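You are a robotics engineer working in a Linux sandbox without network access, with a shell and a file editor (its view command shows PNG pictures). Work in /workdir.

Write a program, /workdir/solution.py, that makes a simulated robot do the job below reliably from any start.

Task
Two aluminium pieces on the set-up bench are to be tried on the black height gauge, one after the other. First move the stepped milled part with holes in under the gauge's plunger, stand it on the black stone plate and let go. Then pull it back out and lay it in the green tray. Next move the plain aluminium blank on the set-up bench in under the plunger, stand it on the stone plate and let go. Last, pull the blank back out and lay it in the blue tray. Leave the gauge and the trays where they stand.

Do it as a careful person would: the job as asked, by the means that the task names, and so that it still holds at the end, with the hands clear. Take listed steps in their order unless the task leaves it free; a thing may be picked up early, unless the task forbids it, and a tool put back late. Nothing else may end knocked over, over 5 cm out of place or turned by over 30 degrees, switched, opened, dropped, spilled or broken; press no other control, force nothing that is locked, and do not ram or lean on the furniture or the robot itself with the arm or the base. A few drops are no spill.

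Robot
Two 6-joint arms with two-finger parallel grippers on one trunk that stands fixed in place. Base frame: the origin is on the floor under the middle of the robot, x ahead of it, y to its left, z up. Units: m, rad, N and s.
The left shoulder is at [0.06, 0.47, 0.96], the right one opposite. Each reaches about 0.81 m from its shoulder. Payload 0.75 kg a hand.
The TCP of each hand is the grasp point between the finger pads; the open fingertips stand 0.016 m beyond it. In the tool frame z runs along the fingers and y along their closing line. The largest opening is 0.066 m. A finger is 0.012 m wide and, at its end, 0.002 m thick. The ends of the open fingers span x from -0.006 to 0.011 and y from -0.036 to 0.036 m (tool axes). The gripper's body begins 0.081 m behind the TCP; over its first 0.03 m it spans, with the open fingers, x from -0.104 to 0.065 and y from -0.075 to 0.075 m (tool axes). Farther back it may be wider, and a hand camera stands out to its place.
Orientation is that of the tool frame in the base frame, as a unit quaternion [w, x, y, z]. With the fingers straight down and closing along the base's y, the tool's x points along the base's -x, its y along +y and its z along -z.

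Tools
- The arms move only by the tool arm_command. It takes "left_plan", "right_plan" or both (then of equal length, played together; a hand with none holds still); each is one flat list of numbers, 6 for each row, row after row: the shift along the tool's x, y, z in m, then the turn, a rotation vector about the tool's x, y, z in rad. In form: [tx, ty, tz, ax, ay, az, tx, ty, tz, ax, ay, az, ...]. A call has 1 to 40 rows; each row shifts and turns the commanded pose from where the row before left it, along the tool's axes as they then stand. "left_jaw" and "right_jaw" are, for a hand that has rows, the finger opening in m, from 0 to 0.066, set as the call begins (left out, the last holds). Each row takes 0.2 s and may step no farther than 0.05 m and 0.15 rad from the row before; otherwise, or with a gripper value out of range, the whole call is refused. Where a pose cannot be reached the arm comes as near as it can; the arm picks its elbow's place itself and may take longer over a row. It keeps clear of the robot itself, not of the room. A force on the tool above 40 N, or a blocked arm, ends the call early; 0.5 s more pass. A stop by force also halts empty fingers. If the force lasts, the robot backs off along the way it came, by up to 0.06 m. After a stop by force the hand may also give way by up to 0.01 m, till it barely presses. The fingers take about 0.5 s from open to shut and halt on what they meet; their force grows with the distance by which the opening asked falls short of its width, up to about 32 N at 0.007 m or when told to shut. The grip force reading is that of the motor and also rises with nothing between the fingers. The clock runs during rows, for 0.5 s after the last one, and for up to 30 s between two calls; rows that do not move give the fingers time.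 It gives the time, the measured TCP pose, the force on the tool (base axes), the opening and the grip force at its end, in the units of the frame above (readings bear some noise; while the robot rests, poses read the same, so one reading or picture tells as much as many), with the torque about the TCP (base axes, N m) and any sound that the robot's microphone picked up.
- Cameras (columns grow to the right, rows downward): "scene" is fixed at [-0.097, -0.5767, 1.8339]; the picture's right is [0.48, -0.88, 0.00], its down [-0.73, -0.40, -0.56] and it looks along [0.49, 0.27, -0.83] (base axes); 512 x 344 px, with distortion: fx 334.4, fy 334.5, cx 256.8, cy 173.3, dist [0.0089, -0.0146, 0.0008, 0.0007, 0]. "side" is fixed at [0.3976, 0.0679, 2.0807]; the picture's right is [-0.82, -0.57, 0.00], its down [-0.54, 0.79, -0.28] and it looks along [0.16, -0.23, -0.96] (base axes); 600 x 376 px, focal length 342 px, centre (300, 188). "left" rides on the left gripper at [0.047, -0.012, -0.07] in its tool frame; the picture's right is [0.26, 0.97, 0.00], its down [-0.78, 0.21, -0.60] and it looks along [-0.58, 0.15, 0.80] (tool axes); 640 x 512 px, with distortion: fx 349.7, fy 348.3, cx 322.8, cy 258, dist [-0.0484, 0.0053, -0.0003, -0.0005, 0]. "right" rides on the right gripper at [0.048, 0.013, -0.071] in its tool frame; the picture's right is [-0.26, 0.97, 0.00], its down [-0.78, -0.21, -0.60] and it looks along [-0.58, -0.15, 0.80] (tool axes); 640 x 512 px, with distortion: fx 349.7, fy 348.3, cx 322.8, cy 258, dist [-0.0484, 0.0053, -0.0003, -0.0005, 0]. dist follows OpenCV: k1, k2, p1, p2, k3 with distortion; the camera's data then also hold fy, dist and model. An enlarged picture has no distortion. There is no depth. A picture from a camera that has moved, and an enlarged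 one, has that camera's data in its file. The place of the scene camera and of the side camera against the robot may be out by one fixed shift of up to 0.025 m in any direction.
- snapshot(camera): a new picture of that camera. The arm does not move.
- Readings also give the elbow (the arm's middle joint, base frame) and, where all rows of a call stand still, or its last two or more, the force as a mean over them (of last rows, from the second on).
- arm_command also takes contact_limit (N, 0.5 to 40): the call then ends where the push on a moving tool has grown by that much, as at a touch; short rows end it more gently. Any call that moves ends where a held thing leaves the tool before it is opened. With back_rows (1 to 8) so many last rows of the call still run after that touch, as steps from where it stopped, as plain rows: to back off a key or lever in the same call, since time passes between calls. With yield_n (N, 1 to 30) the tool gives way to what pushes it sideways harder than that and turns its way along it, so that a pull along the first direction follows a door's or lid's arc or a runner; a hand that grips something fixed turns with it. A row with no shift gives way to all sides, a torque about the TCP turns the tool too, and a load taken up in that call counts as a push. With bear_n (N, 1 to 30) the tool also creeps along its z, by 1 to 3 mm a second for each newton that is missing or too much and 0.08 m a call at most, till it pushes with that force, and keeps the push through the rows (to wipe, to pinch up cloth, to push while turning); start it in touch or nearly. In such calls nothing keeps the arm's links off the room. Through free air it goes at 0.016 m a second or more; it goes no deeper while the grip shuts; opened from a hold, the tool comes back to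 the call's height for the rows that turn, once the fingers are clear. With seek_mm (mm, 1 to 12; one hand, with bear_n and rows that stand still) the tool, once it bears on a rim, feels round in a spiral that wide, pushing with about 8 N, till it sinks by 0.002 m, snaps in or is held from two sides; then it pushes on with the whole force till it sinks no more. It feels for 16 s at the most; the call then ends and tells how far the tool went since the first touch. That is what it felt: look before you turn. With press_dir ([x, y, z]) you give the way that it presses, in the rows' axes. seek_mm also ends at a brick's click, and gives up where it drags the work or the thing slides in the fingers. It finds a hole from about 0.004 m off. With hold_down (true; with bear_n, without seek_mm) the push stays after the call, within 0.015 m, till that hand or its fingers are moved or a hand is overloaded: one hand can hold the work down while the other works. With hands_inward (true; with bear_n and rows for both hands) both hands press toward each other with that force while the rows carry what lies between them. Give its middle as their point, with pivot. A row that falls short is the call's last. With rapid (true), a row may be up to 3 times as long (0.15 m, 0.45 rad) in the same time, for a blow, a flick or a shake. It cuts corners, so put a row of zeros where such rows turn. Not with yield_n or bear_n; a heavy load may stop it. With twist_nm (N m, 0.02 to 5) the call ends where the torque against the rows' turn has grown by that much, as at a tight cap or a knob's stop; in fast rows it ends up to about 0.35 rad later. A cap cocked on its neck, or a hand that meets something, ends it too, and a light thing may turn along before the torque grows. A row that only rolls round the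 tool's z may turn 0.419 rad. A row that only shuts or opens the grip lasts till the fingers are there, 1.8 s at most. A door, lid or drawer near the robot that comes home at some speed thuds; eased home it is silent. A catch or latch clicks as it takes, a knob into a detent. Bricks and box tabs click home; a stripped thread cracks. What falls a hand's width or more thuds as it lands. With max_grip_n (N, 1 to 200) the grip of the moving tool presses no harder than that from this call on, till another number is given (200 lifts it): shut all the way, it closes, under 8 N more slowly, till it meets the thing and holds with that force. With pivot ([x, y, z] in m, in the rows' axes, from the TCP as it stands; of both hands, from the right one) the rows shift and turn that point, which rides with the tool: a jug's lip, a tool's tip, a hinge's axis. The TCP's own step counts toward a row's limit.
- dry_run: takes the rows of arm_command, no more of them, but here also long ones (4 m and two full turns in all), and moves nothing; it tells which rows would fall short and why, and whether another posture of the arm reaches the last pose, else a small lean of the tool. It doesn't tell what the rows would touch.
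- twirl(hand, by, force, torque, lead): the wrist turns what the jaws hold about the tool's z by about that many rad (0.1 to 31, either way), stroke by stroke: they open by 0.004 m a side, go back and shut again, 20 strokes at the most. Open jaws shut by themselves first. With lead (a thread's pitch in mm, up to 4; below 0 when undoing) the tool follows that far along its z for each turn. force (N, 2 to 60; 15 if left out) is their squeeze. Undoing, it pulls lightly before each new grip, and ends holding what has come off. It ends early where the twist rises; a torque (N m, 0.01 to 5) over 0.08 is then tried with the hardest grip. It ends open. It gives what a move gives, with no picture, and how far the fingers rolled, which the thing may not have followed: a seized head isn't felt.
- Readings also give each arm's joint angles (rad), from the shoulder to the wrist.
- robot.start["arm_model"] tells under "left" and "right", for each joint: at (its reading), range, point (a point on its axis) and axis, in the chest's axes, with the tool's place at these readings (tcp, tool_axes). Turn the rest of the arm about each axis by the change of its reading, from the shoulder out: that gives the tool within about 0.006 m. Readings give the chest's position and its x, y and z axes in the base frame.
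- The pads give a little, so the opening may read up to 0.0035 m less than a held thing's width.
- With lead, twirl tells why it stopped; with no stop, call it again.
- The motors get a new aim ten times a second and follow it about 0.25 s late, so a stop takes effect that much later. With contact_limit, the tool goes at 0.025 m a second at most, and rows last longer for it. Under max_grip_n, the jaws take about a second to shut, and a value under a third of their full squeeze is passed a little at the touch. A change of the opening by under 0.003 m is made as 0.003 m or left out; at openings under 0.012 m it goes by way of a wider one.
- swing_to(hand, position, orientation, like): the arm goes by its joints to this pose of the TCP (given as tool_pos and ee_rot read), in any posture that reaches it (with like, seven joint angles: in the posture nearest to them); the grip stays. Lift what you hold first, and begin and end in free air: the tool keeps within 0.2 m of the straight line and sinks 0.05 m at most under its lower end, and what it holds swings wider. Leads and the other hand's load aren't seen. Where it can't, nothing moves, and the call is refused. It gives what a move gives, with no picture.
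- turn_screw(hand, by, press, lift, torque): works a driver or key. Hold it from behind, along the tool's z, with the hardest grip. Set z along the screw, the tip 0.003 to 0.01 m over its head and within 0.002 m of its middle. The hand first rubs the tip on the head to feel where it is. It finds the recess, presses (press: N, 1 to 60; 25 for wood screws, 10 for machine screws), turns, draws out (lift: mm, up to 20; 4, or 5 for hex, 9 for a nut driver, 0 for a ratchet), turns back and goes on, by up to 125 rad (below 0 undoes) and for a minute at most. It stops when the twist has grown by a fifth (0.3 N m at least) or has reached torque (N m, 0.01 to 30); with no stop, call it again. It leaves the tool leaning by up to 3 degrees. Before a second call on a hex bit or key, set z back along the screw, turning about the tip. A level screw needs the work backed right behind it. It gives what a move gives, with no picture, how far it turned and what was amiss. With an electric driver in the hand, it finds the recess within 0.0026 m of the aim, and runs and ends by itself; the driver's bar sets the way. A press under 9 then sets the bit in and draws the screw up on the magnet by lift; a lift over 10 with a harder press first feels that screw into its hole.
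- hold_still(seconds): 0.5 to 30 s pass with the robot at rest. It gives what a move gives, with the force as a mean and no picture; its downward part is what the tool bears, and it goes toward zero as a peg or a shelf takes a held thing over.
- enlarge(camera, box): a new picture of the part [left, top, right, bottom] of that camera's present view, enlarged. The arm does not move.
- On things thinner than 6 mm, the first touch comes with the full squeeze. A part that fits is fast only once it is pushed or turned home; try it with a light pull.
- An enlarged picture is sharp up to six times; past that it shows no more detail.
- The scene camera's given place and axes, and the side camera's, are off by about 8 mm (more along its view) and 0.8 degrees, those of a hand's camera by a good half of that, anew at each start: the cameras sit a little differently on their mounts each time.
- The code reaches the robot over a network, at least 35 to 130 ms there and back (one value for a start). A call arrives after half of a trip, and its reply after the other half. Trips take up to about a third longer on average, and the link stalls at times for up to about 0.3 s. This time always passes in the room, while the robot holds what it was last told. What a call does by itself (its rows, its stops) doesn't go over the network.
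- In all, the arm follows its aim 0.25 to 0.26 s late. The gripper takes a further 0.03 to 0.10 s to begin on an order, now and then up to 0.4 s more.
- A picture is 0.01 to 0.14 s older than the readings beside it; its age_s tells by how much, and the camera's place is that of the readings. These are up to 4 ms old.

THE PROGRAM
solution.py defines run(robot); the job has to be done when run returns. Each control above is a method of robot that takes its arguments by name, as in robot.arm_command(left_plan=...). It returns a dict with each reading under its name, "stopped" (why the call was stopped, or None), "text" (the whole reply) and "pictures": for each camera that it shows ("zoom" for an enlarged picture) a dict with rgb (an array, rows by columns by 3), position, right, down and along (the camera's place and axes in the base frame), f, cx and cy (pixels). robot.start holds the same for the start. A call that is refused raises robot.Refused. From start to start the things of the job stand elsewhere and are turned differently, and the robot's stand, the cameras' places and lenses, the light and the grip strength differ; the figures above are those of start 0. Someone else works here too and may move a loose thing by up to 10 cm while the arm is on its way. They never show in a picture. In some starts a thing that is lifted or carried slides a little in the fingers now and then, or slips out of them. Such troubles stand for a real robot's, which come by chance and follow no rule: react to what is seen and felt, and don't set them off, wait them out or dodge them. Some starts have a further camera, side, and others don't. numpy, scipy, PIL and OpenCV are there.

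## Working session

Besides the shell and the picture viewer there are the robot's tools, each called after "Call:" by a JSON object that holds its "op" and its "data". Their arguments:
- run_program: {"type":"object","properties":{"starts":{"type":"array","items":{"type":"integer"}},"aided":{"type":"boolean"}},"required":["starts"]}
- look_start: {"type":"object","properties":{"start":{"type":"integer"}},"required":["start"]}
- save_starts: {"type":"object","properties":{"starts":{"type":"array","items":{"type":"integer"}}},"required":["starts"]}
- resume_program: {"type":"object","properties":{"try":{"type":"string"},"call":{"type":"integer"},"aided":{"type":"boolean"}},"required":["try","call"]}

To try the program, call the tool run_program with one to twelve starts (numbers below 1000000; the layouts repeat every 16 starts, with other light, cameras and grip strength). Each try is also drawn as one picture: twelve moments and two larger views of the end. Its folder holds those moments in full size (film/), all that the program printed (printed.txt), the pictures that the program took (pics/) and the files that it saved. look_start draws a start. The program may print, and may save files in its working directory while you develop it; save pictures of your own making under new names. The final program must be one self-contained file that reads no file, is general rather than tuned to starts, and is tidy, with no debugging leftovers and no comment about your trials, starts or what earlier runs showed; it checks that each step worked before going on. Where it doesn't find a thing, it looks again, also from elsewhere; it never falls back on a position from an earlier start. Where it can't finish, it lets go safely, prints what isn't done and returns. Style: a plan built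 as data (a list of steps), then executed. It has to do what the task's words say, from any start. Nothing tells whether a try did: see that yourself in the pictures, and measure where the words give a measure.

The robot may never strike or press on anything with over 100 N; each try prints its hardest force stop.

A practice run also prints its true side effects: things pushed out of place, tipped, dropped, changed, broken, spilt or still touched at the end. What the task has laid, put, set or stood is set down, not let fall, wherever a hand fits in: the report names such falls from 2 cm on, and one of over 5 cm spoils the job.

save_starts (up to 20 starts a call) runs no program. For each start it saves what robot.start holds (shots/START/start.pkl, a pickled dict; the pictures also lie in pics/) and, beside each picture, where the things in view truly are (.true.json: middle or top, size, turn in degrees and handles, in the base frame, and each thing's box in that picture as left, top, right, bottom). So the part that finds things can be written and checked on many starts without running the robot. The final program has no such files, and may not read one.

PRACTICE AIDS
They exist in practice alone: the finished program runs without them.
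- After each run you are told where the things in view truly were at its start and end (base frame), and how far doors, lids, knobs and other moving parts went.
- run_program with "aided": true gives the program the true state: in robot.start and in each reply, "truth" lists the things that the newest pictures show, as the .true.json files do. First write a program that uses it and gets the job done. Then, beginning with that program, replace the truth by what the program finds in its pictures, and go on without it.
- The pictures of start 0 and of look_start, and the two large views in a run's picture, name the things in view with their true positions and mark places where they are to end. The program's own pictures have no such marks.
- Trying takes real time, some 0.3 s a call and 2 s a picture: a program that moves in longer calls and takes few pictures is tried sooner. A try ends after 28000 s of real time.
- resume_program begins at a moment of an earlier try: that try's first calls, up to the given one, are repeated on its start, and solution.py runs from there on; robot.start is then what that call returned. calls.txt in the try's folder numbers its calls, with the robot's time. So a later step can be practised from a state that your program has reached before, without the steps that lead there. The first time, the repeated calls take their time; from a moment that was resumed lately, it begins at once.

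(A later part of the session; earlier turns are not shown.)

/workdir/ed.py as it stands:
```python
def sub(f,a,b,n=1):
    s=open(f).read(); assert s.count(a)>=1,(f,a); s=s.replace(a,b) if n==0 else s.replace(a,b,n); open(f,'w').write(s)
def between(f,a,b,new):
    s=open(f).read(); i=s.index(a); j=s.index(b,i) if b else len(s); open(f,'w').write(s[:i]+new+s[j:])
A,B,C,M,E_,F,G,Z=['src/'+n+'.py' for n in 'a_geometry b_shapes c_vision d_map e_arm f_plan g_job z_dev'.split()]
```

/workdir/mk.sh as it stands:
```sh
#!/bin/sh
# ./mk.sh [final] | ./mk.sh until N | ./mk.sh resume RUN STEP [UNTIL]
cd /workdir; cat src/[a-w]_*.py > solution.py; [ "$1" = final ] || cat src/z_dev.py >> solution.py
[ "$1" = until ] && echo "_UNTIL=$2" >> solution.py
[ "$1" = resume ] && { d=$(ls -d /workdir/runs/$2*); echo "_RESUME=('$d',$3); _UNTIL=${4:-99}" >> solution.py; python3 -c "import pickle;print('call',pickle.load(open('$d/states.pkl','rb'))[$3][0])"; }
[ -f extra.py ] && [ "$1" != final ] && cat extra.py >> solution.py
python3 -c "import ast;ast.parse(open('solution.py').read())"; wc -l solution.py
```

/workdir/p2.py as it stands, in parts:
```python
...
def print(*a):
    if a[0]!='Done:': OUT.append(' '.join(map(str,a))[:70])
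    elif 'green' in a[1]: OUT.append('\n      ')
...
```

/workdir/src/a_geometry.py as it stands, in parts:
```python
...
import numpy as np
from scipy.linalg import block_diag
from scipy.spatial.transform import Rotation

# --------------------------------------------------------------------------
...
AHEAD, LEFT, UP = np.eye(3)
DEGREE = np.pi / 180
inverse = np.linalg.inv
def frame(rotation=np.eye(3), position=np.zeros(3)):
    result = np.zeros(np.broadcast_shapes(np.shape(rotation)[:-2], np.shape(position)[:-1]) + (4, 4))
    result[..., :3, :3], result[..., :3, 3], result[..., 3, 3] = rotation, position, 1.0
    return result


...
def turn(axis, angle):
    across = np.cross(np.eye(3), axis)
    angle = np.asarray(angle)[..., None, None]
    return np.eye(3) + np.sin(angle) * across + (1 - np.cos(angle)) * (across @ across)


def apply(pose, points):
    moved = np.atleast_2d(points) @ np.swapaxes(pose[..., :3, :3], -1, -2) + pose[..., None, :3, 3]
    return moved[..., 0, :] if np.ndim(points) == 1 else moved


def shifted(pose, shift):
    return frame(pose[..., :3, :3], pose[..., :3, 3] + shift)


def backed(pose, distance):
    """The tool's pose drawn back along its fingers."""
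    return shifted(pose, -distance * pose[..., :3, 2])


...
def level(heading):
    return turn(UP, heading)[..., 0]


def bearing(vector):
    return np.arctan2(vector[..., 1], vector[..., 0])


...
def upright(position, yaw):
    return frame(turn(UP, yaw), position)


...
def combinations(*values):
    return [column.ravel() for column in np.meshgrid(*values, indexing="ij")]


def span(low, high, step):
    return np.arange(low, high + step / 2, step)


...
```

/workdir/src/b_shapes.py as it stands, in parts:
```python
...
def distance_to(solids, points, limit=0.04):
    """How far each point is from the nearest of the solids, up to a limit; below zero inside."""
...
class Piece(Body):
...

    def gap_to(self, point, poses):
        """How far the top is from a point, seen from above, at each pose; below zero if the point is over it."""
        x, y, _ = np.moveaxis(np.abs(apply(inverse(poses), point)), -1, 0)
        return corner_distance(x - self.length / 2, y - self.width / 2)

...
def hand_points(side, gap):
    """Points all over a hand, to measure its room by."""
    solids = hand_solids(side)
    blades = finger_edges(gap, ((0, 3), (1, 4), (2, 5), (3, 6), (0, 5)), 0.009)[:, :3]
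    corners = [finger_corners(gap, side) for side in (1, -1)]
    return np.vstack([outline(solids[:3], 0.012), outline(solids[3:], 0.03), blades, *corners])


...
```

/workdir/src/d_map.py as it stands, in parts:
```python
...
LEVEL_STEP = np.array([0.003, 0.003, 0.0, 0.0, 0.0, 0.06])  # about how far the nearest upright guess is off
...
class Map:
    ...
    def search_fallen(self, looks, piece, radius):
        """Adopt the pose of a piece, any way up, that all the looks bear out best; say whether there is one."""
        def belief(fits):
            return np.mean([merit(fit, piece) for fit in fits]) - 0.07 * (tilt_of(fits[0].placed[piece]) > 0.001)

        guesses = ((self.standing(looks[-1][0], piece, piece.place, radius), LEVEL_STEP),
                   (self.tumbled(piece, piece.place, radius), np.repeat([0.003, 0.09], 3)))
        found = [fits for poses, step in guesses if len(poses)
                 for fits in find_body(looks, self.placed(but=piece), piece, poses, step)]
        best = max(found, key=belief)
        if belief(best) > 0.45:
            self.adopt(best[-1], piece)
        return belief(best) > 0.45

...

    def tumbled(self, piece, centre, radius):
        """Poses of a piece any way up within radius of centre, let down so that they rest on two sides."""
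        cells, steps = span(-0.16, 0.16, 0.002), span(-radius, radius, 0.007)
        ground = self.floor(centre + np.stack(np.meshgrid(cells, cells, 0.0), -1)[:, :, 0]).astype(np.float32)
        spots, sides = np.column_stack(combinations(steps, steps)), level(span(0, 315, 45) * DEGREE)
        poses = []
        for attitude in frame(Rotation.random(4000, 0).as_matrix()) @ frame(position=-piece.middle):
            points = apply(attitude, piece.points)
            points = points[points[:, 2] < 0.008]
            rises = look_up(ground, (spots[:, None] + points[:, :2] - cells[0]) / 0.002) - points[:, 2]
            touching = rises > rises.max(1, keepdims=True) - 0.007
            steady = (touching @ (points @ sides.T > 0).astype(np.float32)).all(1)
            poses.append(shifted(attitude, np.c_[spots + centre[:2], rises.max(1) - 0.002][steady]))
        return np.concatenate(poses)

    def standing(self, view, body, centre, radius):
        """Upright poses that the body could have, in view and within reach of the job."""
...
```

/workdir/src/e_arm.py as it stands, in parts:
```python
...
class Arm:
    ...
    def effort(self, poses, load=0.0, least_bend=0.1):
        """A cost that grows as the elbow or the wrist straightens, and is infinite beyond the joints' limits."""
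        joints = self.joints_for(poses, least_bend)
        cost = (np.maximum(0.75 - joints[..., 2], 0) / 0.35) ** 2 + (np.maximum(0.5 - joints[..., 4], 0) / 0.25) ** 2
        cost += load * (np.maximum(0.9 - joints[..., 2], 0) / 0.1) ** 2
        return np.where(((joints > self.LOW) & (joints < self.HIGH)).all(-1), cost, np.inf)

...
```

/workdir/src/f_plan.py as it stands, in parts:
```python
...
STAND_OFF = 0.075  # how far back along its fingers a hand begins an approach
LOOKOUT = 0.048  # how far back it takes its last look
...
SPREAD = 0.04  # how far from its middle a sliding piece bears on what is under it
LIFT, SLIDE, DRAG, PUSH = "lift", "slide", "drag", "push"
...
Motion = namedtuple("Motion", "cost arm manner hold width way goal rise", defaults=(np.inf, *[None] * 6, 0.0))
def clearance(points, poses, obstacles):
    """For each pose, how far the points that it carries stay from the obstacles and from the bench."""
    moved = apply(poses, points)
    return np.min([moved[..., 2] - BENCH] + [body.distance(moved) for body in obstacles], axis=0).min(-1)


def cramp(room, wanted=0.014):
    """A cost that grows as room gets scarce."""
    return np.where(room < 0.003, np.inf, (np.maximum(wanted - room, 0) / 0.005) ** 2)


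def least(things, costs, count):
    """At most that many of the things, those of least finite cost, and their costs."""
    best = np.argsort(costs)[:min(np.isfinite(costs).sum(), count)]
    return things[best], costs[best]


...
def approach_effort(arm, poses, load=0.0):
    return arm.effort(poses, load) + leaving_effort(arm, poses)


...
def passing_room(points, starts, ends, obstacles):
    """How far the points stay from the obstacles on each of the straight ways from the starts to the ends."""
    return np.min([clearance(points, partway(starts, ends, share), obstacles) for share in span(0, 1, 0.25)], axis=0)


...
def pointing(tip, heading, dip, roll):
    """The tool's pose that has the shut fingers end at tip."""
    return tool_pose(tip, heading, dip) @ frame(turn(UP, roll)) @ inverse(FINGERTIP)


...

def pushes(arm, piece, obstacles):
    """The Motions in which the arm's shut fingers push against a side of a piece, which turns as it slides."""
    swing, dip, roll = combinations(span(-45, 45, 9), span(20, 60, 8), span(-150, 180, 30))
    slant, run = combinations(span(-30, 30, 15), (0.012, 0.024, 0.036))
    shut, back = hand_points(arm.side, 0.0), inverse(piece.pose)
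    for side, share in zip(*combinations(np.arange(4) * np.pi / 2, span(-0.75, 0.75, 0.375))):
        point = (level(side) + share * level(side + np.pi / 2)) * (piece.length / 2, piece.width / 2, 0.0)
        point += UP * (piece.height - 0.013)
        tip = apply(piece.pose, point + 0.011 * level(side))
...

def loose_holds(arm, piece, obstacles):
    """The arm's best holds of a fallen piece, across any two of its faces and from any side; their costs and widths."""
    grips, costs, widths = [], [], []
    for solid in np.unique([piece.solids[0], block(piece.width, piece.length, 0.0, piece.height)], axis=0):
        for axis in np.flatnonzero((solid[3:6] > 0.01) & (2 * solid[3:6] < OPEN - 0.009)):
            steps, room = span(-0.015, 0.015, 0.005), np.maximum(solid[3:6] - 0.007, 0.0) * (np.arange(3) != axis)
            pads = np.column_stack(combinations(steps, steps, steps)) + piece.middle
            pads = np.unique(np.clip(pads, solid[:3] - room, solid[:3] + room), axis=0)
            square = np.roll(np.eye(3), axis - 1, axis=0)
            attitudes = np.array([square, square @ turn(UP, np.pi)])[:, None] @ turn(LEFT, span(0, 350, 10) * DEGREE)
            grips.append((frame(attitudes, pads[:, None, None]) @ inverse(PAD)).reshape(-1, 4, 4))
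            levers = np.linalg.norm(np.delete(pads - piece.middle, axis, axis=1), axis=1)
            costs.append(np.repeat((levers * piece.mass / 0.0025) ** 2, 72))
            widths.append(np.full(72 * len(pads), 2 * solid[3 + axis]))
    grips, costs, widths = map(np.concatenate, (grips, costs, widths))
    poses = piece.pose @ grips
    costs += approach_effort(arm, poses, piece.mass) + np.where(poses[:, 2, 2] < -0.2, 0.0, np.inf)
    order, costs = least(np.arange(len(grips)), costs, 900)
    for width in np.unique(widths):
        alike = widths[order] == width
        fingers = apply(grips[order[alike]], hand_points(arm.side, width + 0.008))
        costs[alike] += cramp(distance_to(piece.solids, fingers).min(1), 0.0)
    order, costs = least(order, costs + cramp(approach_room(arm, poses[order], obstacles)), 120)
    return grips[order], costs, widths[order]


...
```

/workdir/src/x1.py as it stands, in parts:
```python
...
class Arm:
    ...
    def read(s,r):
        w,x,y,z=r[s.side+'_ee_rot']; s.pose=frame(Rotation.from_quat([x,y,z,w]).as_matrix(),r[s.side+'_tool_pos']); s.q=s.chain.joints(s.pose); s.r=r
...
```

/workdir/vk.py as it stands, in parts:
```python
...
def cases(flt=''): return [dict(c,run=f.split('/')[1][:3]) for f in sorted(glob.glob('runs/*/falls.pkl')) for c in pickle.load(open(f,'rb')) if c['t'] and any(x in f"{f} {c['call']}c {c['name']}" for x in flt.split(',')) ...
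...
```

```bash
cd /workdir && grep -vE "settle|Done" runs/043_start24/ev.txt | cut -c1-160 | sed -n 20,110p
```

```text
[68]   see l gauge q0.86 jump 2,0,-1   
[72]    jaw l 24 12.2
[75]   see r milled q0.73 jump 0,0,0 est -59,-48;60 true -57,-48;60 z0.890 tilt0 plunger 0.024
[75] PLAN milled Sr P24 c7 d16/16 h0 b22 ga(-5,-11;65)
[78]   see r milled q0.64 jump 1,1,-0 est -58,-48;60 true -57,-48;60 z0.890 tilt0 plunger 0.025
[82]    jaw r 28 33.1
[84]   glance q0.77 jump 0,2,1 true -31,-28;63 z0.890 tilt0 est -31,-26,41
[89]    jaw r 66 0.0
[93]    jaw l 66 0.0
[99]   see r milled q0.64 jump -1,0,0 est -6,-10;65 true -5,-10;65 z0.890 tilt0 plunger 0.008
[99]   from est -6,-10;65 roll -30 dip 20 head -5 tip -38,-10,25 travel 50,-13,0
[99] PLAN milled Ul P0 c12 d20/20 h-70 b41 ga(-23,-42;88)
[104]   see l milled q0.66 jump 0,0,1 est -6,-11;66 true -5,-10;65 z0.890 tilt0 plunger 0.008
[104]   from est -6,-11;66 roll -30 dip 20 head -5 tip -38,-11,25 travel 50,-13,0
[104] PLAN milled Ul P0 c12 d20/20 h-70 b41 ga(-23,-42;88)
[107]   see l milled q0.52 jump -0,-1,-2 est -6,-11;65 true -5,-10;65 z0.890 tilt0 plunger 0.008
[108]    jaw l 0 0.0
[112]    jaw l 66 0.1
[112] DRAGGED est -24,-42;88
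[114]   see l milled q0.69 jump 52,-21,1 est -8,-21;72 true -7,-21;72 z0.890 tilt0 plunger 0.008
[114]   from est -8,-21;72 roll 0 dip 20 head 58 tip 21,25,25 travel -11,-49,0
[114] PLAN milled Ur P0 c14 d20/20 h-14 b35 ga(-34,4;51)
[118]   see r milled q0.67 jump -0,-0,-0 est -8,-21;72 true -7,-21;72 z0.890 tilt0 plunger 0.008
[118]   from est -8,-21;72 roll 0 dip 20 head 58 tip 21,25,25 travel -11,-49,0
[118] PLAN milled Ur P0 c14 d20/20 h-14 b35 ga(-34,4;51)
[121]   see r milled q0.69 jump 1,5,0 est -6,-19;68 true -7,-21;72 z0.890 tilt0 plunger 0.008
[123]   see r milled q0.68 jump -6,-5,0 est -8,-21;71 true -7,-21;72 z0.890 tilt0 plunger 0.008
[123]   from est -8,-21;71 roll 0 dip 20 head 58 tip 21,25,25 travel -11,-49,0
[123] PLAN milled Ur P0 c14 d20/20 h-13 b35 ga(-33,4;50)
[126]   see r milled q0.70 jump 0,0,-0 est -8,-21;71 true -7,-21;72 z0.890 tilt0 plunger 0.008
[127]    jaw r 0 26.0
[132]    jaw r 66 0.1
[132] DRAGGED est -33,4;50
[134]   see r milled q0.75 jump 2,11,0 est -30,3;42 true -28,3;43 z0.890 tilt0 
[134] PLAN milled Sl P0 c2 d16/16 h-90 b6 ga(-44,46;45)
[138]   see l milled q0.70 jump -1,-0,-0 est -29,3;43 true -28,3;43 z0.890 tilt0 
[138] PLAN milled Sl P0 c2 d16/16 h-90 b6 ga(-44,46;45)
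[141]   see l milled q0.68 jump -0,-1,-1 est -30,3;43 true -28,3;43 z0.890 tilt0 
[144]    jaw l 54 32.7
[146]   glance q0.74 jump -1,0,0 true -36,21;43 z0.890 tilt1 est -38,21,41
[150]    jaw l 66 0.0
[154]   see l milled q0.73 jump -2,-0,-0 est -44,45;46 true -42,44;44 z0.890 tilt0 
[156]   see l green  q0.98 jump -3,-1,3   
[156] PLAN milled Cl P0 c1 d40/40 h-90 b0 gr(0,-0;44)
[158]   see l milled q0.70 jump 1,0,-0 est -43,45;46 true -42,44;44 z0.890 tilt0 
[158] PLAN milled Cl P0 c1 d40/40 h-90 b0 gr(0,-0;44)
[161]   see l milled q0.68 jump 0,-0,0 est -43,45;45 true -42,44;44 z0.890 tilt0 
[164]    jaw l 54 32.7
[167] STOP stopped in row 9 (left hand): the held thing left the tool; the commanded pose is now the measured one {} [1.758]
[168] Setback: the left arm was held up: stopped in row 9 (left hand): the held thing left the tool; the commanded pose is now the measured one
[169]    jaw l 66 0.1
[183] FALLEN False 5 est -86,150;44 true -121,171;37 z0.841 tilt106
[217] Setback: the milled part is not to be found
[229] FALLEN False 5 est -86,150;44 true -121,171;37 z0.841 tilt106
[263] Setback: the milled part is not to be found
[275] FALLEN True 5 est -122,170;36 TILT106 true -121,171;37 z0.841 tilt106
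[275] PLAN milled Cl P0 c8 d-0/41 h80 b7 gr(-50,24;-1) w38 to tilt 42
[277]   see l milled q0.61 jump -0,-0,-0 est -122,170;36 TILT107 true -121,171;37 z0.841 tilt106 
[277] PLAN milled Cl P0 c8 d-0/41 h80 b7 gr(-50,24;-1) w38 to tilt 42
[280]   see l milled q0.61 jump 1,1,1 est -123,171;36 TILT105 true -121,171;37 z0.841 tilt106 
[285]    jaw l 38 33.1
[292]   glance none true -55,380;-2 z0.868 tilt43 est -59,370,36
[295]    jaw l 66 0.0
[310] FALLEN True 5 est -56,377;-7 true -54,372;-7 z0.854 tilt0
[312]   see l green  q0.98 jump -0,0,1   
[312] PLAN milled Cl P0 c0 d57/57 h0 b0 gr(0,-0;-1)
[314]   see l milled q0.69 jump -0,-2,-1 est -56,377;-7 true -54,372;-7 z0.854 tilt0 
[314] PLAN milled Cl P0 c0 d57/57 h0 b0 gr(0,-0;-1)
[317]   see l milled q0.76 jump 1,1,-0 est -56,377;-7 true -54,372;-7 z0.854 tilt0 
[321]    jaw l 28 33.2
[324]   glance none true -6,340;-2 z0.866 tilt0 est -8,346,23
[327]    jaw l 66 0.0
[331]   see l milled q0.73 jump 3,-2,1 est -6,344;-2 true -3,339;-1 z0.854 tilt0 
[333]   see l green  q0.99 jump -1,-1,1   
[333] PLAN blank Cr P0 c10 d30/25 h0 b0 ga(-60,-50;22)
[336]   see r blank q0.82 jump -3,2,1 est -9,-537;-24 true -12,-535;-24 z0.850 tilt0 
[336] PLAN blank Cr P0 c10 d30/25 h0 b0 ga(-60,-50;22)
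[340]   see r blank q0.77 jump 2,1,-1 est -11,-537;-24 true -12,-535;-24 z0.850 tilt0 
[343]    jaw r 50 33.2
[353]   glance none true -60,-51;22 z0.906 tilt5 est -57,-50,62
[356]    jaw r 66 0.0
[360]   see r blank q0.92 jump -0,-2,-0 est -59,-50;22 true -58,-49;22 z0.890 tilt0 
[360] PLAN blank Sr P24 c6 d16/16 h0 b22 ga(-5,-3;25)
[363]   see l gauge q0.83 jump 1,-2,-1   
[366]   see l gauge q0.88 jump 1,-2,-1   
[369]    jaw l 24 12.4
[376]   see r blank q0.91 jump 1,-0,-0 est -59,-50;22 true -58,-49;22 z0.890 tilt0 plunger 0.0296
[376] PLAN blank Sr P24 c5 d16/16 h0 b22 ga(-5,-3;25)
[380]   see r blank q0.96 jump -0,-0,-0 est -59,-50;22 true -58,-49;22 z0.890 tilt0 plunger 0.0346
[383]    jaw r 50 33.0
[385]   glance q0.68 jump 1,1,1 true -32,-26;23 z0.890 tilt0 est -32,-25,42
```

```bash
cd /workdir && grep -c ok o1.txt o2.txt; grep -h FAIL o1.txt o2.txt | cut -c1-200 | head -30; cat vk.py | head -40
```

```text
o1.txt:61
o2.txt:64
35 L9 m0 (27,-12;66) FAIL [151s] - | - | Setback: the milled part lies where no hand can carry it from | - | Setback: the milled part lies where no hand can carry it from | - | Setback: the milled par
44 L6 m1 (28,-7;49) FAIL [83s] - | - | Setback: the milled part lies where no hand can carry it from | - | Setback: the milled part lies where no hand can carry it from | - | Setback: the milled part 
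75 L9 m1 (26,54;62) FAIL [74s] - | - | Setback: the milled part lies where no hand can carry it from | - | Setback: the milled part lies where no hand can carry it from | - | Setback: the milled part 
# vk.py [filter] [drop-cameras] : multi-view search for fallen pieces, offline
exec(open('dev.py').read())
import multiprocessing as mp
KEY={'gauge':'gauge','milled part':'milled','blank':'blank','blue tray':'blue','green tray':'green'}
def cases(flt=''): return [dict(c,run=f.split('/')[1][:3]) for f in sorted(glob.glob('runs/*/falls.pkl')) for c in pickle.load(open(f,'rb')) if c['t'] and any(x in f"{f} {c['call']}c {c['name']}" for x in flt.split(','))]
def setup(c,skip=''):
    B=bodies({KEY[n]:p for n,p in c['placed'].items()}); M=Map([B[KEY[n]] for n in c['placed']]); looks=[]
    for d,name,pr,cam in c['looks']:
        v=View.__new__(View); v.__dict__.update(d,screens={},eye=None,name=name)
        if name not in skip: looks.append((v,pr,cam))
    return M,looks,B[KEY[c['name']]]
def err(c,p,P): return np.linalg.norm(apply(P,UP*p.height/2)-c['centre'])*1e3,p.lean(P)/DEGREE-p.lean(frame(turn(AHEAD,c['t']['tilt']*DEGREE)))/DEGREE
def test(c):
    M,looks,p=setup(c,SKIP); got=[]; M.adopt=lambda f,b:got.append(f); t=time.time(); G=[]
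    global find_body
    fb=find_body; find_body=lambda *a:(G.append(fb(*a)),G[-1])[1]
    M.search_fallen(looks,p,.1); find_body=fb; al=[f for g in G for f in g]
    def good(P): e=err(c,p,P); return e[0]<7 and abs(e[1])<7
    bel=lambda fs:np.mean([merit(f,p) for f in fs]); R=[fs for fs in al if good(fs[-1].placed[p])]; W=[fs for fs in al if err(c,p,fs[-1].placed[p])[0]>12 or abs(err(c,p,fs[-1].placed[p])[1])>15]
    txt=lambda L:'-' if not L else '%.2f(%s)'%(max(map(bel,L)),' '.join('%.0f'%(100*merit(f,p)) for f in max(L,key=bel)))
    return f"{c['run']}/{c['call']} {c['name'][0]} t{c['t']['tilt']} {'OK' if got and good(got[0].placed[p]) else 'BAD'} e%.0f,%.0f"%(err(c,p,got[0].placed[p]) if got else (99,99))+f' right {txt(R)} wrong {txt(W)} {time.time()-t:.0f}s'
if __name__=='__main__':
    SKIP=sys.argv[2] if len(sys.argv)>2 else ''
    with mp.Pool(2) as P:
        for r in P.imap(test,cases(*sys.argv[1:2])): print(r,flush=True)
```

```bash
cd /workdir && cat src/c_vision.py
```

```text
# --------------------------------------------------------------------------
# Finding shapes in pictures by their edges
# --------------------------------------------------------------------------

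def camera_pose(picture):
    axes = np.column_stack([picture["right"], picture["down"], picture["along"]])
    return frame(Rotation.from_matrix(axes).as_matrix(), picture["position"])


def look_up(image, pixels):
    table = np.ascontiguousarray(pixels, np.float32).reshape(-1, *pixels.shape[-2:])
    return cv2.remap(image, table, None, cv2.INTER_LINEAR).reshape(pixels.shape[:-1] + image.shape[2:])


class View:
    """A picture freed of distortion, the run of its edges, the eye that took it, and the camera's supposed pose."""

    def __init__(self, picture, eye, pose, scale=1.0):
        self.eye, self.pose, self.screens = eye, pose, {}
        square = np.array([[picture["f"], 0, picture["cx"]], [0, picture["f"], picture["cy"]], [0, 0, 1]])
        lens = np.array([square[0], [0, picture.get("fy", picture["f"]), picture["cy"]], square[2]])
        rgb = cv2.undistort(picture["rgb"], lens, np.array(picture.get("dist", np.zeros(5))), None, square)
        rgb = cv2.resize(rgb.astype(np.float32), None, fx=scale, fy=scale, interpolation=cv2.INTER_AREA)
        self.focal = picture["f"] * scale
        self.centre = ((lens[:2, 2] + 0.5) * scale - 0.5).astype(np.float32)
        self.image = cv2.GaussianBlur(rgb, (0, 0), 0.9)
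        self.free = np.zeros(rgb.shape[:2], np.float32)
        self.free[4:-4, 4:-4] = 1.0
        detail = self.image - cv2.GaussianBlur(self.image, (0, 0), 4.0) * 0.5
        dx, dy = (cv2.Sobel(detail, cv2.CV_32F, i, 1 - i, scale=0.125) for i in (1, 0))
        xx, yy, xy = (cv2.GaussianBlur((a * b).mean(2), (0, 0), 1.2) for a, b in ((dx, dx), (dy, dy), (dx, dy)))
        self.noise = max(float(np.sqrt(np.percentile(xx + yy, 30))), 0.1)
        self.grain = np.dstack([xx - yy, 2 * xy]) / (xx + yy + (2.5 * self.noise) ** 2)[..., None]

    def pixels(self, points, camera=None):
        seen = apply(inverse(self.pose if camera is None else camera), points)
        return seen[..., :2] / np.maximum(seen[..., 2:], 0.005) * self.focal + self.centre

    def shows(self, points):
        return look_up(self.free, self.pixels(points)) > 0.9

    def tint(self, points, channel, camera=None):
        """How far that colour channel outshines the red one at the points, from -1 to 1."""
        rgb = look_up(self.image, self.pixels(points, camera))
        return (rgb[..., channel] - rgb[..., 0]) / (rgb[..., channel] + rgb[..., 0] + 5)

    def coloured(self, points, channel):
        """Where the picture has a strong colour of that channel at the points."""
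        return (look_up(self.image, self.pixels(points)).argmax(-1) == channel) & (self.tint(points, channel) > 0.125)

    def cover(self, points, margin=3):
        """Leave the part of the picture behind these points out of account."""
        hull = cv2.convexHull(self.pixels(points).astype(np.int32))
        cv2.fillConvexPoly(self.free, hull, 0.0)
        cv2.polylines(self.free, [hull], True, 0.0, 2 * margin)

    def draw(self, edges, poses):
        """Pixel, normal, length and depth of each bit of edge, for poses given in the camera's frame."""
        edges, poses = edges.astype(np.float32), poses.astype(np.float32)
        x, y, z = np.moveaxis(poses[:, :3, :3] @ edges[:, :3].T + poses[:, :3, 3:], 1, 0)
        dx, dy, dz = np.moveaxis(poses[:, :3, :3] @ edges[:, 3:6].T, 1, 0)
        eye = -np.einsum("nij,ni->nj", poses[:, :3, :3], poses[:, :3, 3])
        faces = [eye @ face.T >= (edges[:, :3] * face).sum(1) for face in (edges[:, 6:9], edges[:, 9:12])]
        shown = (faces[0] | faces[1]) & (z > 0.02)
        z = np.maximum(z, 0.02)
        nx, ny = y / z * dz - dy, dx - x / z * dz
        length = np.hypot(nx, ny) + 1e-9
        nx, ny = nx / length, ny / length
        scale = self.focal / z
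        offset = edges[:, 12] * np.sqrt(1 + ((nx * x + ny * y) / z) ** 2)
        pixel = np.dstack([(x + nx * offset) * scale, (y + ny * offset) * scale]) + self.centre
        return pixel, np.dstack([nx, ny]), length * scale * shown, z

    def agreement(self, grain, pixel, normal):
        """1 where the picture has an edge across the normal, -1 where it has one along it."""
        found = look_up(grain, pixel)
        nx, ny = normal[..., 0], normal[..., 1]
        return found[..., 0] * (nx * nx - ny * ny) + found[..., 1] * 2 * nx * ny

    def rough_scores(self, edges, poses, blur, balanced=False):
        """How well the edges lie along the picture's, for each pose. Balanced, those along each axis count alike."""
        grain = cv2.GaussianBlur(self.grain * self.free[..., None], (0, 0), blur)
        edges = edges[::len(edges) // 110 + 1]
        groups = (edges[:, 3:6] != 0 if balanced else np.ones((len(edges), 1))).astype(np.float32)
        scores = []
        for batch in np.array_split(poses, len(poses) // 1000 + 1):
            pixel, normal, length, _ = self.draw(edges, batch)
            length = np.minimum(length, 20.0)
            scores.append((self.agreement(grain, pixel, normal) * length @ groups / (length @ groups + 10)).mean(1))
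        return np.concatenate(scores)

    def nearest_edges(self, pixel, normal, reach):
        """For each pixel, how far along its normal the likeliest edge lies, and how clear that edge is."""
        across = np.arange(-reach - 2, reach + 3)
        spots = pixel[:, None] + across[:, None] * normal[:, None]
        along = normal[:, None, ::-1] * (1, -1)
        profile = np.mean([look_up(self.image, spots + along * k) for k in (-4, -2, 0, 2, 4)], axis=0)
        slope = np.sqrt(((profile[:, 2:] - profile[:, :-2]) ** 2).mean(2)) / 2
        before, here, after = slope[:, :-2], slope[:, 1:-1], slope[:, 2:]
        agreement = np.maximum(self.agreement(self.grain, spots[:, 2:-2], normal[:, None]), 0)
        clear = (here >= before) * (here > after) * np.sqrt(agreement) * here / (here + 3 * self.noise)
        best = np.argmax(clear * np.exp(-(across[2:-2] / reach) ** 2), axis=1)
        pick = np.arange(len(pixel)), best
        fraction = (after - before)[pick] / (2 * (2 * here - before - after)[pick] + 1e-6)
        return best - reach + np.clip(fraction, -0.5, 0.5), clear[pick]


def hidden(points, eye, placed, margin):
    """Which of the points lie behind a solid of the placed bodies (a dict of their poses)."""
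    result = np.zeros(len(points), bool)
    for body, pose in placed.items():
        start, end = apply(inverse(pose), points)[:, None], apply(inverse(pose), eye)
        half = body.solids[:, 3:6] - 0.15 * body.solids[:, 6:] - 0.0007
        way = end - start + 1e-9
        low, high = ((body.solids[:, :3] + side * half - start) / way for side in (-1, 1))
        enter, leave = np.minimum(low, high).max(2), np.maximum(low, high).min(2)
        result |= ((enter < leave) & (enter > 0) & (enter < 1)
                   & (enter * np.linalg.norm(way, axis=2) > margin[:, None])).any(1)
    return result


def shown_edges(view, camera, placed, body):
    """The bits of a body's edges that are in plain view: rows, world points, pixels, normals, lengths, depths."""
    pixel, normal, length, depth = (part[0] for part in view.draw(body.edges, (inverse(camera) @ placed[body])[None]))
    points = apply(placed[body], body.edges[:, :3])
    keep = (length > 0.5) & (look_up(view.free, pixel) > 0.9)
    keep[keep] = ~hidden(points[keep], camera[:3, 3], {**placed, **view.screens}, 1.5 * np.abs(body.edges[keep, 12]))
    return [part[keep] for part in (body.edges, points, pixel, normal, np.minimum(length, 20.0), depth)]


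def support(view, camera, placed, body):
    """How many pixels of a body's edges should show, and how well the picture bears them out, from 0 to 1.

    A tray's colour has to end at its edges. A piece is marked down for a side that is missing, and for being mostly
    out of sight.
    """
    edges, _, pixel, normal, length, _ = shown_edges(view, camera, placed, body)
    if len(edges) == 0:
        return 0.0, 0.0
    miss, clear = view.nearest_edges(pixel, normal, 2)
    found = np.minimum(clear / 0.4, 1.0) * np.exp(-(miss / 2.0) ** 2)
    if body.colour is not None:
        beside = [edges[:, :3] * (1.05, 1.05, 0.0) + UP * height for height in (0.0, TRAY_RIM)]
        probes = apply(placed[body], np.array([edges[:, :3] * (0.94, 0.94, 1.0), *beside]))
        inside, low, high = view.tint(probes, body.colour, camera)
        found *= inside - np.minimum(low, high) > 0.25 * np.median(inside)
    if not isinstance(body, Piece):
        return length.sum(), found @ length / max(length.sum(), 250.0)
    found = (found + np.clip(view.agreement(view.grain, pixel, normal) / 0.8, -1.0, 1.0)) / 2
    whole = np.minimum(view.draw(body.edges, (inverse(camera) @ placed[body])[None])[2], 20.0).sum()
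    sides = [(edges[:, 3 + axis] != 0) & (edges[:, 1 - axis] * sign > 0) for axis in (0, 1) for sign in (1, -1)]
    corners = [(edges[:, 5] != 0) & (edges[:, :2] * (x, y) > 0).all(1) for x in (1, -1) for y in (1, -1)]
    sides, corners = ([part for part in parts if length[part].sum() > 20] for parts in (sides, corners))
    shares = [np.average(found[part], weights=length[part]) for part in sides + corners * (len(sides) < 3)]
    weakest = min(shares) if len(shares) > 2 else 0.0
    in_sight = min(1.0, length.sum() / whole / 0.55)
    return length.sum(), (0.75 * np.average(found, weights=length) + 0.25 * weakest) * in_sight


Fit = namedtuple("Fit", "view camera placed change spread quality overall strain")


def refine(view, prior, camera, placed, reaches=(6, 5, 4, 3, 2, 2)):
    """Draw the camera and the bodies onto the picture's edges, sought within so many pixels, round by round.

    prior is the covariance of six numbers by which the camera may be off the view's pose, and six for each body.
    """
    firmness, first = inverse(prior), placed
    change = np.r_[difference(camera, view.pose), np.zeros(6 * len(placed))]
    for reach in reaches:
        matrix, vector = firmness.copy(), -firmness @ change
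        for i, body in enumerate(placed):
            _, points, pixel, normal, length, depth = shown_edges(view, camera, placed, body)
            if len(points) == 0:
                continue
            miss, clear = view.nearest_edges(pixel, normal, reach)
            slant = -((pixel - view.centre) * normal).sum(1)
            pull = np.c_[normal * view.focal, slant] / depth[:, None] @ camera[:3, :3].T
            slopes = np.c_[-pull, -np.cross(points - camera[:3, 3], pull),
                           pull, np.cross(points - placed[body][:3, 3], pull)]
            weight = clear * length / 25 / (1 + (miss / (0.5 * reach)) ** 2) / (0.4 * reach) ** 2
            rows = np.r_[:6, 6 + 6 * i:12 + 6 * i]
            matrix[np.ix_(rows, rows)] += slopes.T @ (slopes * weight[:, None])
            vector[rows] += slopes.T @ (miss * weight)
        change = change + np.linalg.solve(matrix, vector)
        camera = nudged(view.pose, change[:6])
        placed = {body: nudged(first[body], part) for body, part in zip(first, change[6:].reshape(-1, 6))}
    lengths, shares = np.array([support(view, camera, placed, body) for body in placed]).reshape(-1, 2).T
    return Fit(view, camera, placed, change, inverse(matrix), dict(zip(placed, shares)),
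               shares @ lengths / max(lengths.sum(), 100.0), 0.004 * change @ firmness @ change)


def distinct(view, edges, poses, scores, count):
    """Indices of the best poses, leaving out those that look like a better one."""
    order = np.argsort(-scores)[:400]
    pixel = view.draw(edges[::len(edges) // 20 + 1], poses[order])[0]
    chosen = []
    for i in range(len(order)):
        if len(chosen) < count and all(np.abs(pixel[i] - pixel[k]).mean() > 5 for k in chosen):
            chosen.append(i)
    return order[chosen]


def homed(scores, start, changes):
    """The pose near start that does best by scores(poses, blur), in two rounds of the changes."""
    for share, blur in ((1.0, 3.0), (0.4, 2.0)):
        near = nudged(start, changes * share)
        start = near[np.argmax(scores(near, blur))]
    return start


def find_camera(view, prior, placed):
    """The best fit of the camera to the placed bodies, sought all over its doubt against the first of them."""
    def scores(cameras, blur):
        return view.rough_scores(edges, inverse(cameras), blur)

    fits = [refine(view, prior, view.pose, placed, (*wide, 4, 3, 2, 2)) for wide in ((), (10, 8, 6, 5))]
    rows = [np.zeros((0, 13))]
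    for body, pose in placed.items():
        edges, points = shown_edges(view, view.pose, placed, body)[:2]
        rows.append(np.c_[points, edges[:, 3:6] @ pose[:3, :3].T, np.zeros((len(edges), 6)), edges[:, 12]])
    edges = np.vstack(rows)
    if len(edges) >= 15:
        relative = np.eye(6, len(prior))
        relative[:3, 6:9] = -np.eye(3)
        changes = np.random.default_rng(0).multivariate_normal(np.zeros(6), relative @ prior @ relative.T, 30000)
        cameras = nudged(view.pose, changes)
        for start in cameras[distinct(view, edges, inverse(cameras), scores(cameras, 4.0), 6)]:
            fits.append(refine(view, prior, homed(scores, start, changes[:1500] * 0.4), placed))
    return max(fits, key=lambda fit: fit.overall - fit.strain)


def find_body(looks, placed, body, poses, doubt):
    """Likely places of one more body, within that doubt of one of the poses; for each, a fit to each of the looks.

    A look is a view, the prior for it and the placed bodies, and the pose of its camera.
    """
    def scores(guesses, blur):
        return sum(view.rough_scores(body.edges, inverse(camera) @ guesses, blur, len(looks) > 1)
                   for view, _, camera in looks)

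    spread = np.diag((8 * doubt + 1e-5) ** 2)
    changes = np.random.default_rng(0).normal(size=(150 * np.count_nonzero(doubt), 6)) * doubt
    best = distinct(looks[-1][0], body.edges, inverse(looks[-1][2]) @ poses, scores(poses, 2.5), 10)
    return [[refine(view, block_diag(prior, spread), camera, {**placed, body: start}) for view, prior, camera in looks]
            for start in (homed(scores, start, changes) for start in poses[best])]
```

```bash
cd /workdir; timeout 500 python3 vk.py 043_ 2>&1 | head; cat pv.py | head -20; sed -n 165,185p runs/043_start24/calls.txt | cut -c1-140
```

```text
043/183 m t106 BAD e99,99 right - wrong 0.34(16 41 20 47 44) 21s
043/229 m t106 BAD e99,99 right - wrong 0.39(17 34 48 46 49) 21s
043/275 m t106 OK e2,0 right 0.55(19 72 67 55 60) wrong 0.37(20 32 44 44 46) 20s
043/310 m t0 OK e5,0 right 0.65(65 72 56 67 67) wrong 0.36(29 26 43 42 42) 21s
# pv.py RUN cols width call... : raw pictures by call number
import cv2,sys,glob,pickle,numpy as np
st,calls=pickle.load(open(glob.glob(f'runs/{sys.argv[1]}*')[0]+'/calls.pkl','rb')); cols,w=int(sys.argv[2]),int(sys.argv[3]); ims=[]
for a in sys.argv[4:]:
    for name,p in calls[int(a)-1][2]['pictures'].items():
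        im=p['rgb'][:,:,::-1]
        if name in('left','right'): im=im[::-1,::-1]
        h=int(w*.8); k=min(w/im.shape[1],h/im.shape[0]); im=cv2.resize(im,None,fx=k,fy=k,interpolation=cv2.INTER_AREA if k<1 else cv2.INTER_CUBIC)
        o=np.zeros((h,w,3),np.uint8); o[:im.shape[0],:im.shape[1]]=im[:h,:w]; cv2.putText(o,a+' '+name,(4,16),0,.55,(0,255,255),1); ims.append(o)
while len(ims)%cols: ims.append(ims[0]*0)
cv2.imwrite('v/a.png',np.vstack([np.hstack(ims[i:i+cols]) for i in range(0,len(ims),cols)]))
165 583.0 s arm_command
166 589.8 s arm_command
167 592.5 s arm_command
168 593.3 s swing_to
169 595.5 s arm_command
170 599.0 s arm_command
171 602.1 s arm_command
172 607.8 s arm_command
173 607.8 s enlarge
174 608.0 s enlarge
175 617.1 s arm_command
176 620.3 s arm_command
177 620.4 s snapshot
178 629.3 s arm_command
179 632.5 s arm_command
180 636.9 s arm_command
181 637.0 s snapshot
182 639.7 s arm_command
183 639.8 s snapshot
184 665.9 s arm_command
185 666.0 s enlarge
```

```bash
cd /workdir && python3 pv.py 043_start24 3 480 173 174 177 181 183 275
```

```text
(no output)
```

View /workdir/v/a.png

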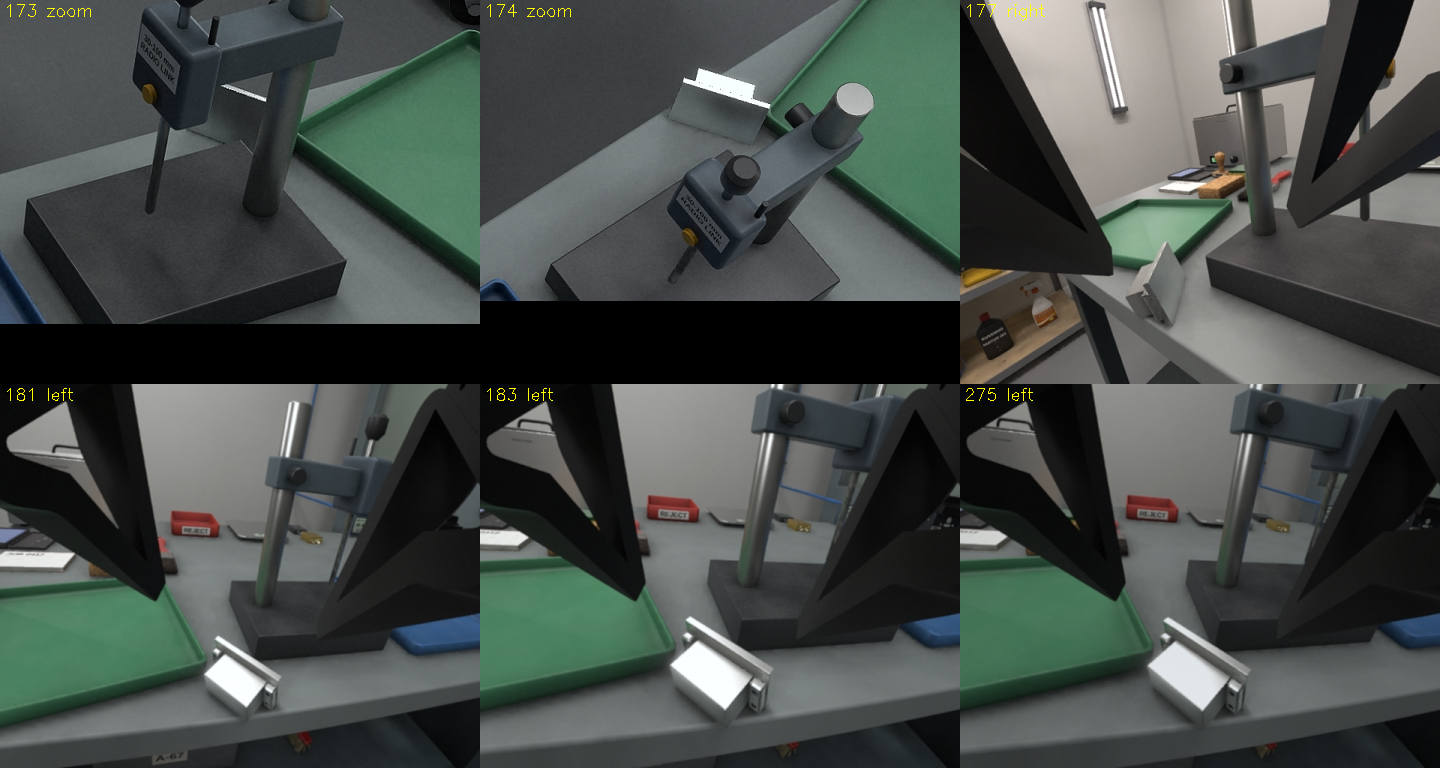

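```bash
cd /workdir && cat > e1.py <<'EOF'
from ed import *
sub(A,'from scipy.linalg import block_diag\n','from scipy.linalg import block_diag\nfrom scipy.spatial import ConvexHull\n')
sub(B,'''    def gap_to(self, point, poses):''','''    def lying(self):
        """The attitudes in which the piece lies on a face of its hull, turned every way."""
        faces = np.unique(ConvexHull(self.points).equations[:, :3].round(3), axis=0)
        down = turn(LEFT, np.pi - np.arccos(faces[:, 2])) @ turn(UP, -bearing(faces))
        return (turn(UP, span(0, 354, 6) * DEGREE)[:, None] @ down).reshape(-1, 3, 3)

    def gap_to(self, point, poses):''')
sub(M,'''        guesses = ((self.standing(looks[-1][0], piece, piece.place, radius), LEVEL_STEP),
                   (self.tumbled(piece, piece.place, radius), np.repeat([0.003, 0.09], 3)))
''','''        guesses = [(self.standing(looks[-1][0], piece, piece.place, radius), LEVEL_STEP)]
        for attitudes in (piece.lying(), Rotation.random(4000, 0).as_matrix()):
            guesses.append((self.tumbled(piece, attitudes, radius), np.repeat([0.003, 0.09], 3)))
''')
sub(M,'''    def tumbled(self, piece, centre, radius):
        """Poses of a piece any way up within radius of centre, let down so that they rest on two sides."""
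        cells, steps = span(-0.16, 0.16, 0.002), span(-radius, radius, 0.007)
''','''    def tumbled(self, piece, attitudes, radius):
        """Poses of a piece in those attitudes within radius of its place, let down so that they rest on two sides."""
        centre, cells, steps = piece.place, span(-0.16, 0.16, 0.002), span(-radius, radius, 0.007)
''')
sub(M,'frame(Rotation.random(4000, 0).as_matrix()) @ frame(position=-piece.middle)','frame(attitudes) @ frame(position=-piece.middle)')
between(F,'def pushes(arm, piece, obstacles):','def loose_holds','''def pushing_starts(arm, piece, tip, obstacles):
    """The arm's best poses that have its shut fingers end at tip, beside the piece, and their costs."""
    swing, dip, roll = combinations(span(-45, 45, 9), span(20, 60, 8), span(-150, 180, 30))
    poses = pointing(tip, bearing(tip - arm.chain.shoulder) + swing * DEGREE, dip * DEGREE, roll * DEGREE)
    poses, costs = least(poses, approach_effort(arm, poses) + (roll / 100) ** 2, len(poses))
    shut = hand_points(arm.side, 0.0)
    poses, costs = least(poses, costs + cramp(clearance(shut, poses, [*obstacles, piece]), 0.0), 100)
    lookout = backed(poses, LOOKOUT)
    rooms = [passing_room(arm.points, backed(poses, STAND_OFF), lookout, [*obstacles, piece]),
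             passing_room(shut, lookout, poses, obstacles)]
    return least(poses, costs + cramp(np.min(rooms, axis=0)), 20)


def pushes(arm, piece, obstacles):
    """The Motions in which the arm's shut fingers push against a side of a piece, which turns as it slides."""
    slants, runs = combinations(span(-24, 24, 12) * DEGREE, (0.012, 0.024, 0.036))
    shut, half = hand_points(arm.side, 0.0), np.array([piece.length, piece.width, 0.0]) / 2
    for side, share in zip(*combinations(span(0, 270, 90) * DEGREE, span(-1, 1, 0.5))):
        outward = level(side)
        point = outward * half + share * np.cross(UP, outward) * (half - 0.008) + UP * (piece.height - 0.013)
        tip = apply(piece.pose, point + 0.011 * outward)
        starts, costs = pushing_starts(arm, piece, tip, obstacles)
        for slant, run in zip(slants, runs) if len(starts) else ():
            yaw = run * np.cross(point, -level(side + slant))[2] / SPREAD ** 2
            goal = piece.pose @ upright(-run * level(side + slant + yaw / 2), yaw)
            touches, ends = (shifted(starts, apply(pose, point + 0.003 * outward) - tip) for pose in (piece.pose, goal))
            away = backed(ends, STAND_OFF)
            rooms = [passing_room(shut, touches, ends, obstacles), passing_room(shut, ends, away, obstacles),
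                     clearance(arm.points, away, obstacles)]
            totals = costs + (slant / 0.3) ** 2 + arm.effort(ends) + cramp(np.min(rooms, axis=0))
            totals[distance_to(piece.solids, apply(inverse(goal) @ ends, shut)).min(1) < -0.004] = np.inf
            if np.isfinite(totals.min()):
                way = inverse(piece.pose) @ np.array([starts, touches, ends])[:, totals.argmin()]
                yield Motion(totals.min(), arm, PUSH, way[0], 0.0, way, goal)


''')
EOF
python3 e1.py && ./mk.sh && timeout 570 python3 vk.py 2>&1 | head -40
```

```text
2153 solution.py
032/78 m t67 OK e1,-1 right 0.62(57 74 56 59 63) wrong 0.40(40 36 16 52 57) 26s
032/116 m t0 OK e2,0 right 0.71(76 77 64 67 71) wrong 0.40(38 57 29 43 35) 27s
032/182 m t14 OK e2,-1 right 0.65(68 78 53 60 65) wrong 0.47(41 68 40 43 42) 25s
032/215 m t0 OK e1,0 right 0.69(69 80 64 63 70) wrong 0.39(22 68 29 42 34) 26s
032/267 m t17 OK e3,-1 right 0.71(71 70 64 71 78) wrong 0.46(48 63 30 49 39) 26s
032/301 m t0 OK e2,0 right 0.70(72 75 59 73 70) wrong 0.50(57 39 18 66 69) 26s
032/360 m t46 OK e3,6 right 0.63(69 70 50 61 67) wrong 0.40(47 36 16 45 54) 25s
032/397 m t0 OK e2,0 right 0.69(69 84 65 63 66) wrong 0.39(21 76 33 37 29) 28s
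032/461 m t112 OK e2,-1 right 0.71(72 72 66 67 79) wrong 0.47(51 35 49 54 46) 25s
032/497 m t0 OK e3,0 right 0.69(69 74 62 69 70) wrong 0.43(34 59 29 38 52) 28s
033/213 b t54 OK e1,1 right 0.85(83 87 88 85 82) wrong 0.54(54 77 39 48 53) 20s
033/243 b t54 OK e1,1 right 0.84(88 78 89 83 83) wrong 0.55(40 73 41 63 55) 20s
033/272 b t56 OK e2,1 right 0.83(89 85 86 78 76) wrong 0.56(44 76 49 54 56) 20s
033/306 b t0 OK e5,3 right 0.91(98 90 88 90 91) wrong 0.62(46 62 82 56 63) 21s
033/331 b t0 OK e3,0 right 0.86(70 95 88 89 88) wrong 0.59(42 58 83 55 57) 19s
033/391 b t90 BAD e99,99 right - wrong 0.35(30 11 54 56 27) 21s
033/439 b t90 BAD e99,99 right - wrong 0.36(33 11 54 56 25) 23s
033/487 b t90 BAD e99,99 right - wrong 0.35(2 57 45) 17s
033/542 b t90 BAD e99,99 right - wrong 0.32(1 56 39) 16s
033/610 b t90 BAD e99,99 right - wrong 0.41(28 47 50) 17s
034/144 b t0 BAD e99,99 right - wrong 0.25(29 19 16 32 31) 22s
034/259 b t0 OK e1,0 right 0.86(72 92 81 91 94) wrong 0.55(36 65 51 55 67) 20s
035/167 b t0 OK e3,0 right 0.79(81 73 79 82) wrong 0.47(42 42 51 53) 19s
035/78 m t0 BAD e99,99 right 0.34(54 43 27 14) wrong 0.36(16 17 54 55) 22s
035/119 m t0 BAD e99,99 right 0.30(65 16 26 16) wrong 0.33(17 8 50 55) 21s
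035/160 m t0 BAD e99,99 right 0.31(48 44 18 14) wrong 0.39(18 30 53 55) 21s
035/201 m t0 BAD e99,99 right 0.31(43 46 17 19) wrong 0.37(18 20 52 56) 21s
035/159 b t0 OK e5,0 right 0.69(66 60 74 78) wrong 0.50(57 36 54 52) 18s
035/143 m t0 OK e2,0 right 0.64(56 64 67 67) wrong 0.46(12 57 58 59) 23s
037/201 b t0 OK e4,0 right 0.63(45 52 75 80) wrong 0.58(43 53 66 71) 18s
037/280 b t24 OK e1,2 right 0.85(84 90 80 85) wrong 0.57(39 61 62 67) 16s
037/312 b t0 OK e4,0 right 0.84(81 76 88 90) wrong 0.59(55 65 57 60) 17s
043/183 m t106 OK e2,0 right 0.53(19 72 66 47 61) wrong 0.34(16 41 20 47 44) 27s
043/229 m t106 OK e2,0 right 0.55(19 72 68 57 59) wrong 0.39(17 34 48 46 49) 27s
043/275 m t106 OK e2,0 right 0.55(19 72 67 55 60) wrong 0.37(20 32 44 44 46) 27s
043/310 m t0 OK e5,0 right 0.65(65 72 56 67 67) wrong 0.38(29 42 38 41 43) 26s
```

```bash
cd /workdir; cat > t13.py <<'EOF'
exec(open('vk.py').read().split("if __name__")[0])
for c in cases('033_,034_,035_'):
    print(c['run'],c['call'],c['name'][0],'t',c['t']['tilt'],'true',(c['centre']*1e3).round(),'guess',(c['guess'][:3,3]*1e3).round(),[l[1] for l in c['looks']])
EOF
python3 t13.py | head -20; ls runs | grep -E "^03[345]"
```

```text
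033 213 b t 54 true [582. -89. 882.] guess [585. -60. 850.] ['scene', 'side', 'left', 'right', 'right']
033 243 b t 54 true [569. -86. 883.] guess [583. -87. 850.] ['scene', 'side', 'left', 'right', 'right']
033 272 b t 56 true [552. -84. 885.] guess [569. -86. 850.] ['scene', 'side', 'left', 'right', 'right']
033 306 b t 0 true [ 599. -266.  874.] guess [ 605. -265.  854.] ['scene', 'side', 'left', 'right', 'right']
033 331 b t 0 true [ 599. -268.  874.] guess [ 602. -267.  854.] ['scene', 'side', 'left', 'right', 'right']
033 391 b t 90 true [267.  96.  25.] guess [546. -11. 850.] ['scene', 'side', 'left', 'right', 'right']
033 439 b t 90 true [267.  96.  25.] guess [546. -11. 850.] ['scene', 'side', 'left', 'right', 'right']
033 487 b t 90 true [267.  96.  25.] guess [ 673. -924.  850.] ['scene', 'right', 'right']
033 542 b t 90 true [267.  96.  25.] guess [ 672. -923.  850.] ['scene', 'right', 'right']
033 610 b t 90 true [267.  96.  25.] guess [ 672. -923.  850.] ['scene', 'right', 'right']
034 144 b t 0 true [ 664. -478.  870.] guess [ 487. -185.  850.] ['scene', 'side', 'left', 'right', 'right']
034 259 b t 0 true [586. -84. 910.] guess [ 597. -110.  850.] ['scene', 'side', 'left', 'right', 'right']
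035 167 b t 0 true [ 678. -320.  870.] guess [ 681. -323.  850.] ['scene', 'left', 'right', 'right']
035 78 m t 0 true [ 643. -202.  873.] guess [ 642. -202.  854.] ['scene', 'left', 'right', 'right']
035 119 m t 0 true [ 643. -202.  873.] guess [ 642. -202.  854.] ['scene', 'left', 'right', 'right']
035 160 m t 0 true [ 643. -202.  873.] guess [ 642. -202.  854.] ['scene', 'left', 'right', 'right']
035 201 m t 0 true [ 643. -202.  873.] guess [ 642. -202.  854.] ['scene', 'left', 'right', 'right']
035 159 b t 0 true [ 583. -454.  870.] guess [ 590. -428.  850.] ['scene', 'left', 'right', 'right']
035 143 m t 0 true [561.  74. 909.] guess [553.  83. 890.] ['scene', 'right', 'left', 'left']
033_start50
034_start51
034_start57
034_start60
034_start61
034_start62
034_start63
035_start64
035_start65
035_start71
035_start72
035_start74
035_start78
```

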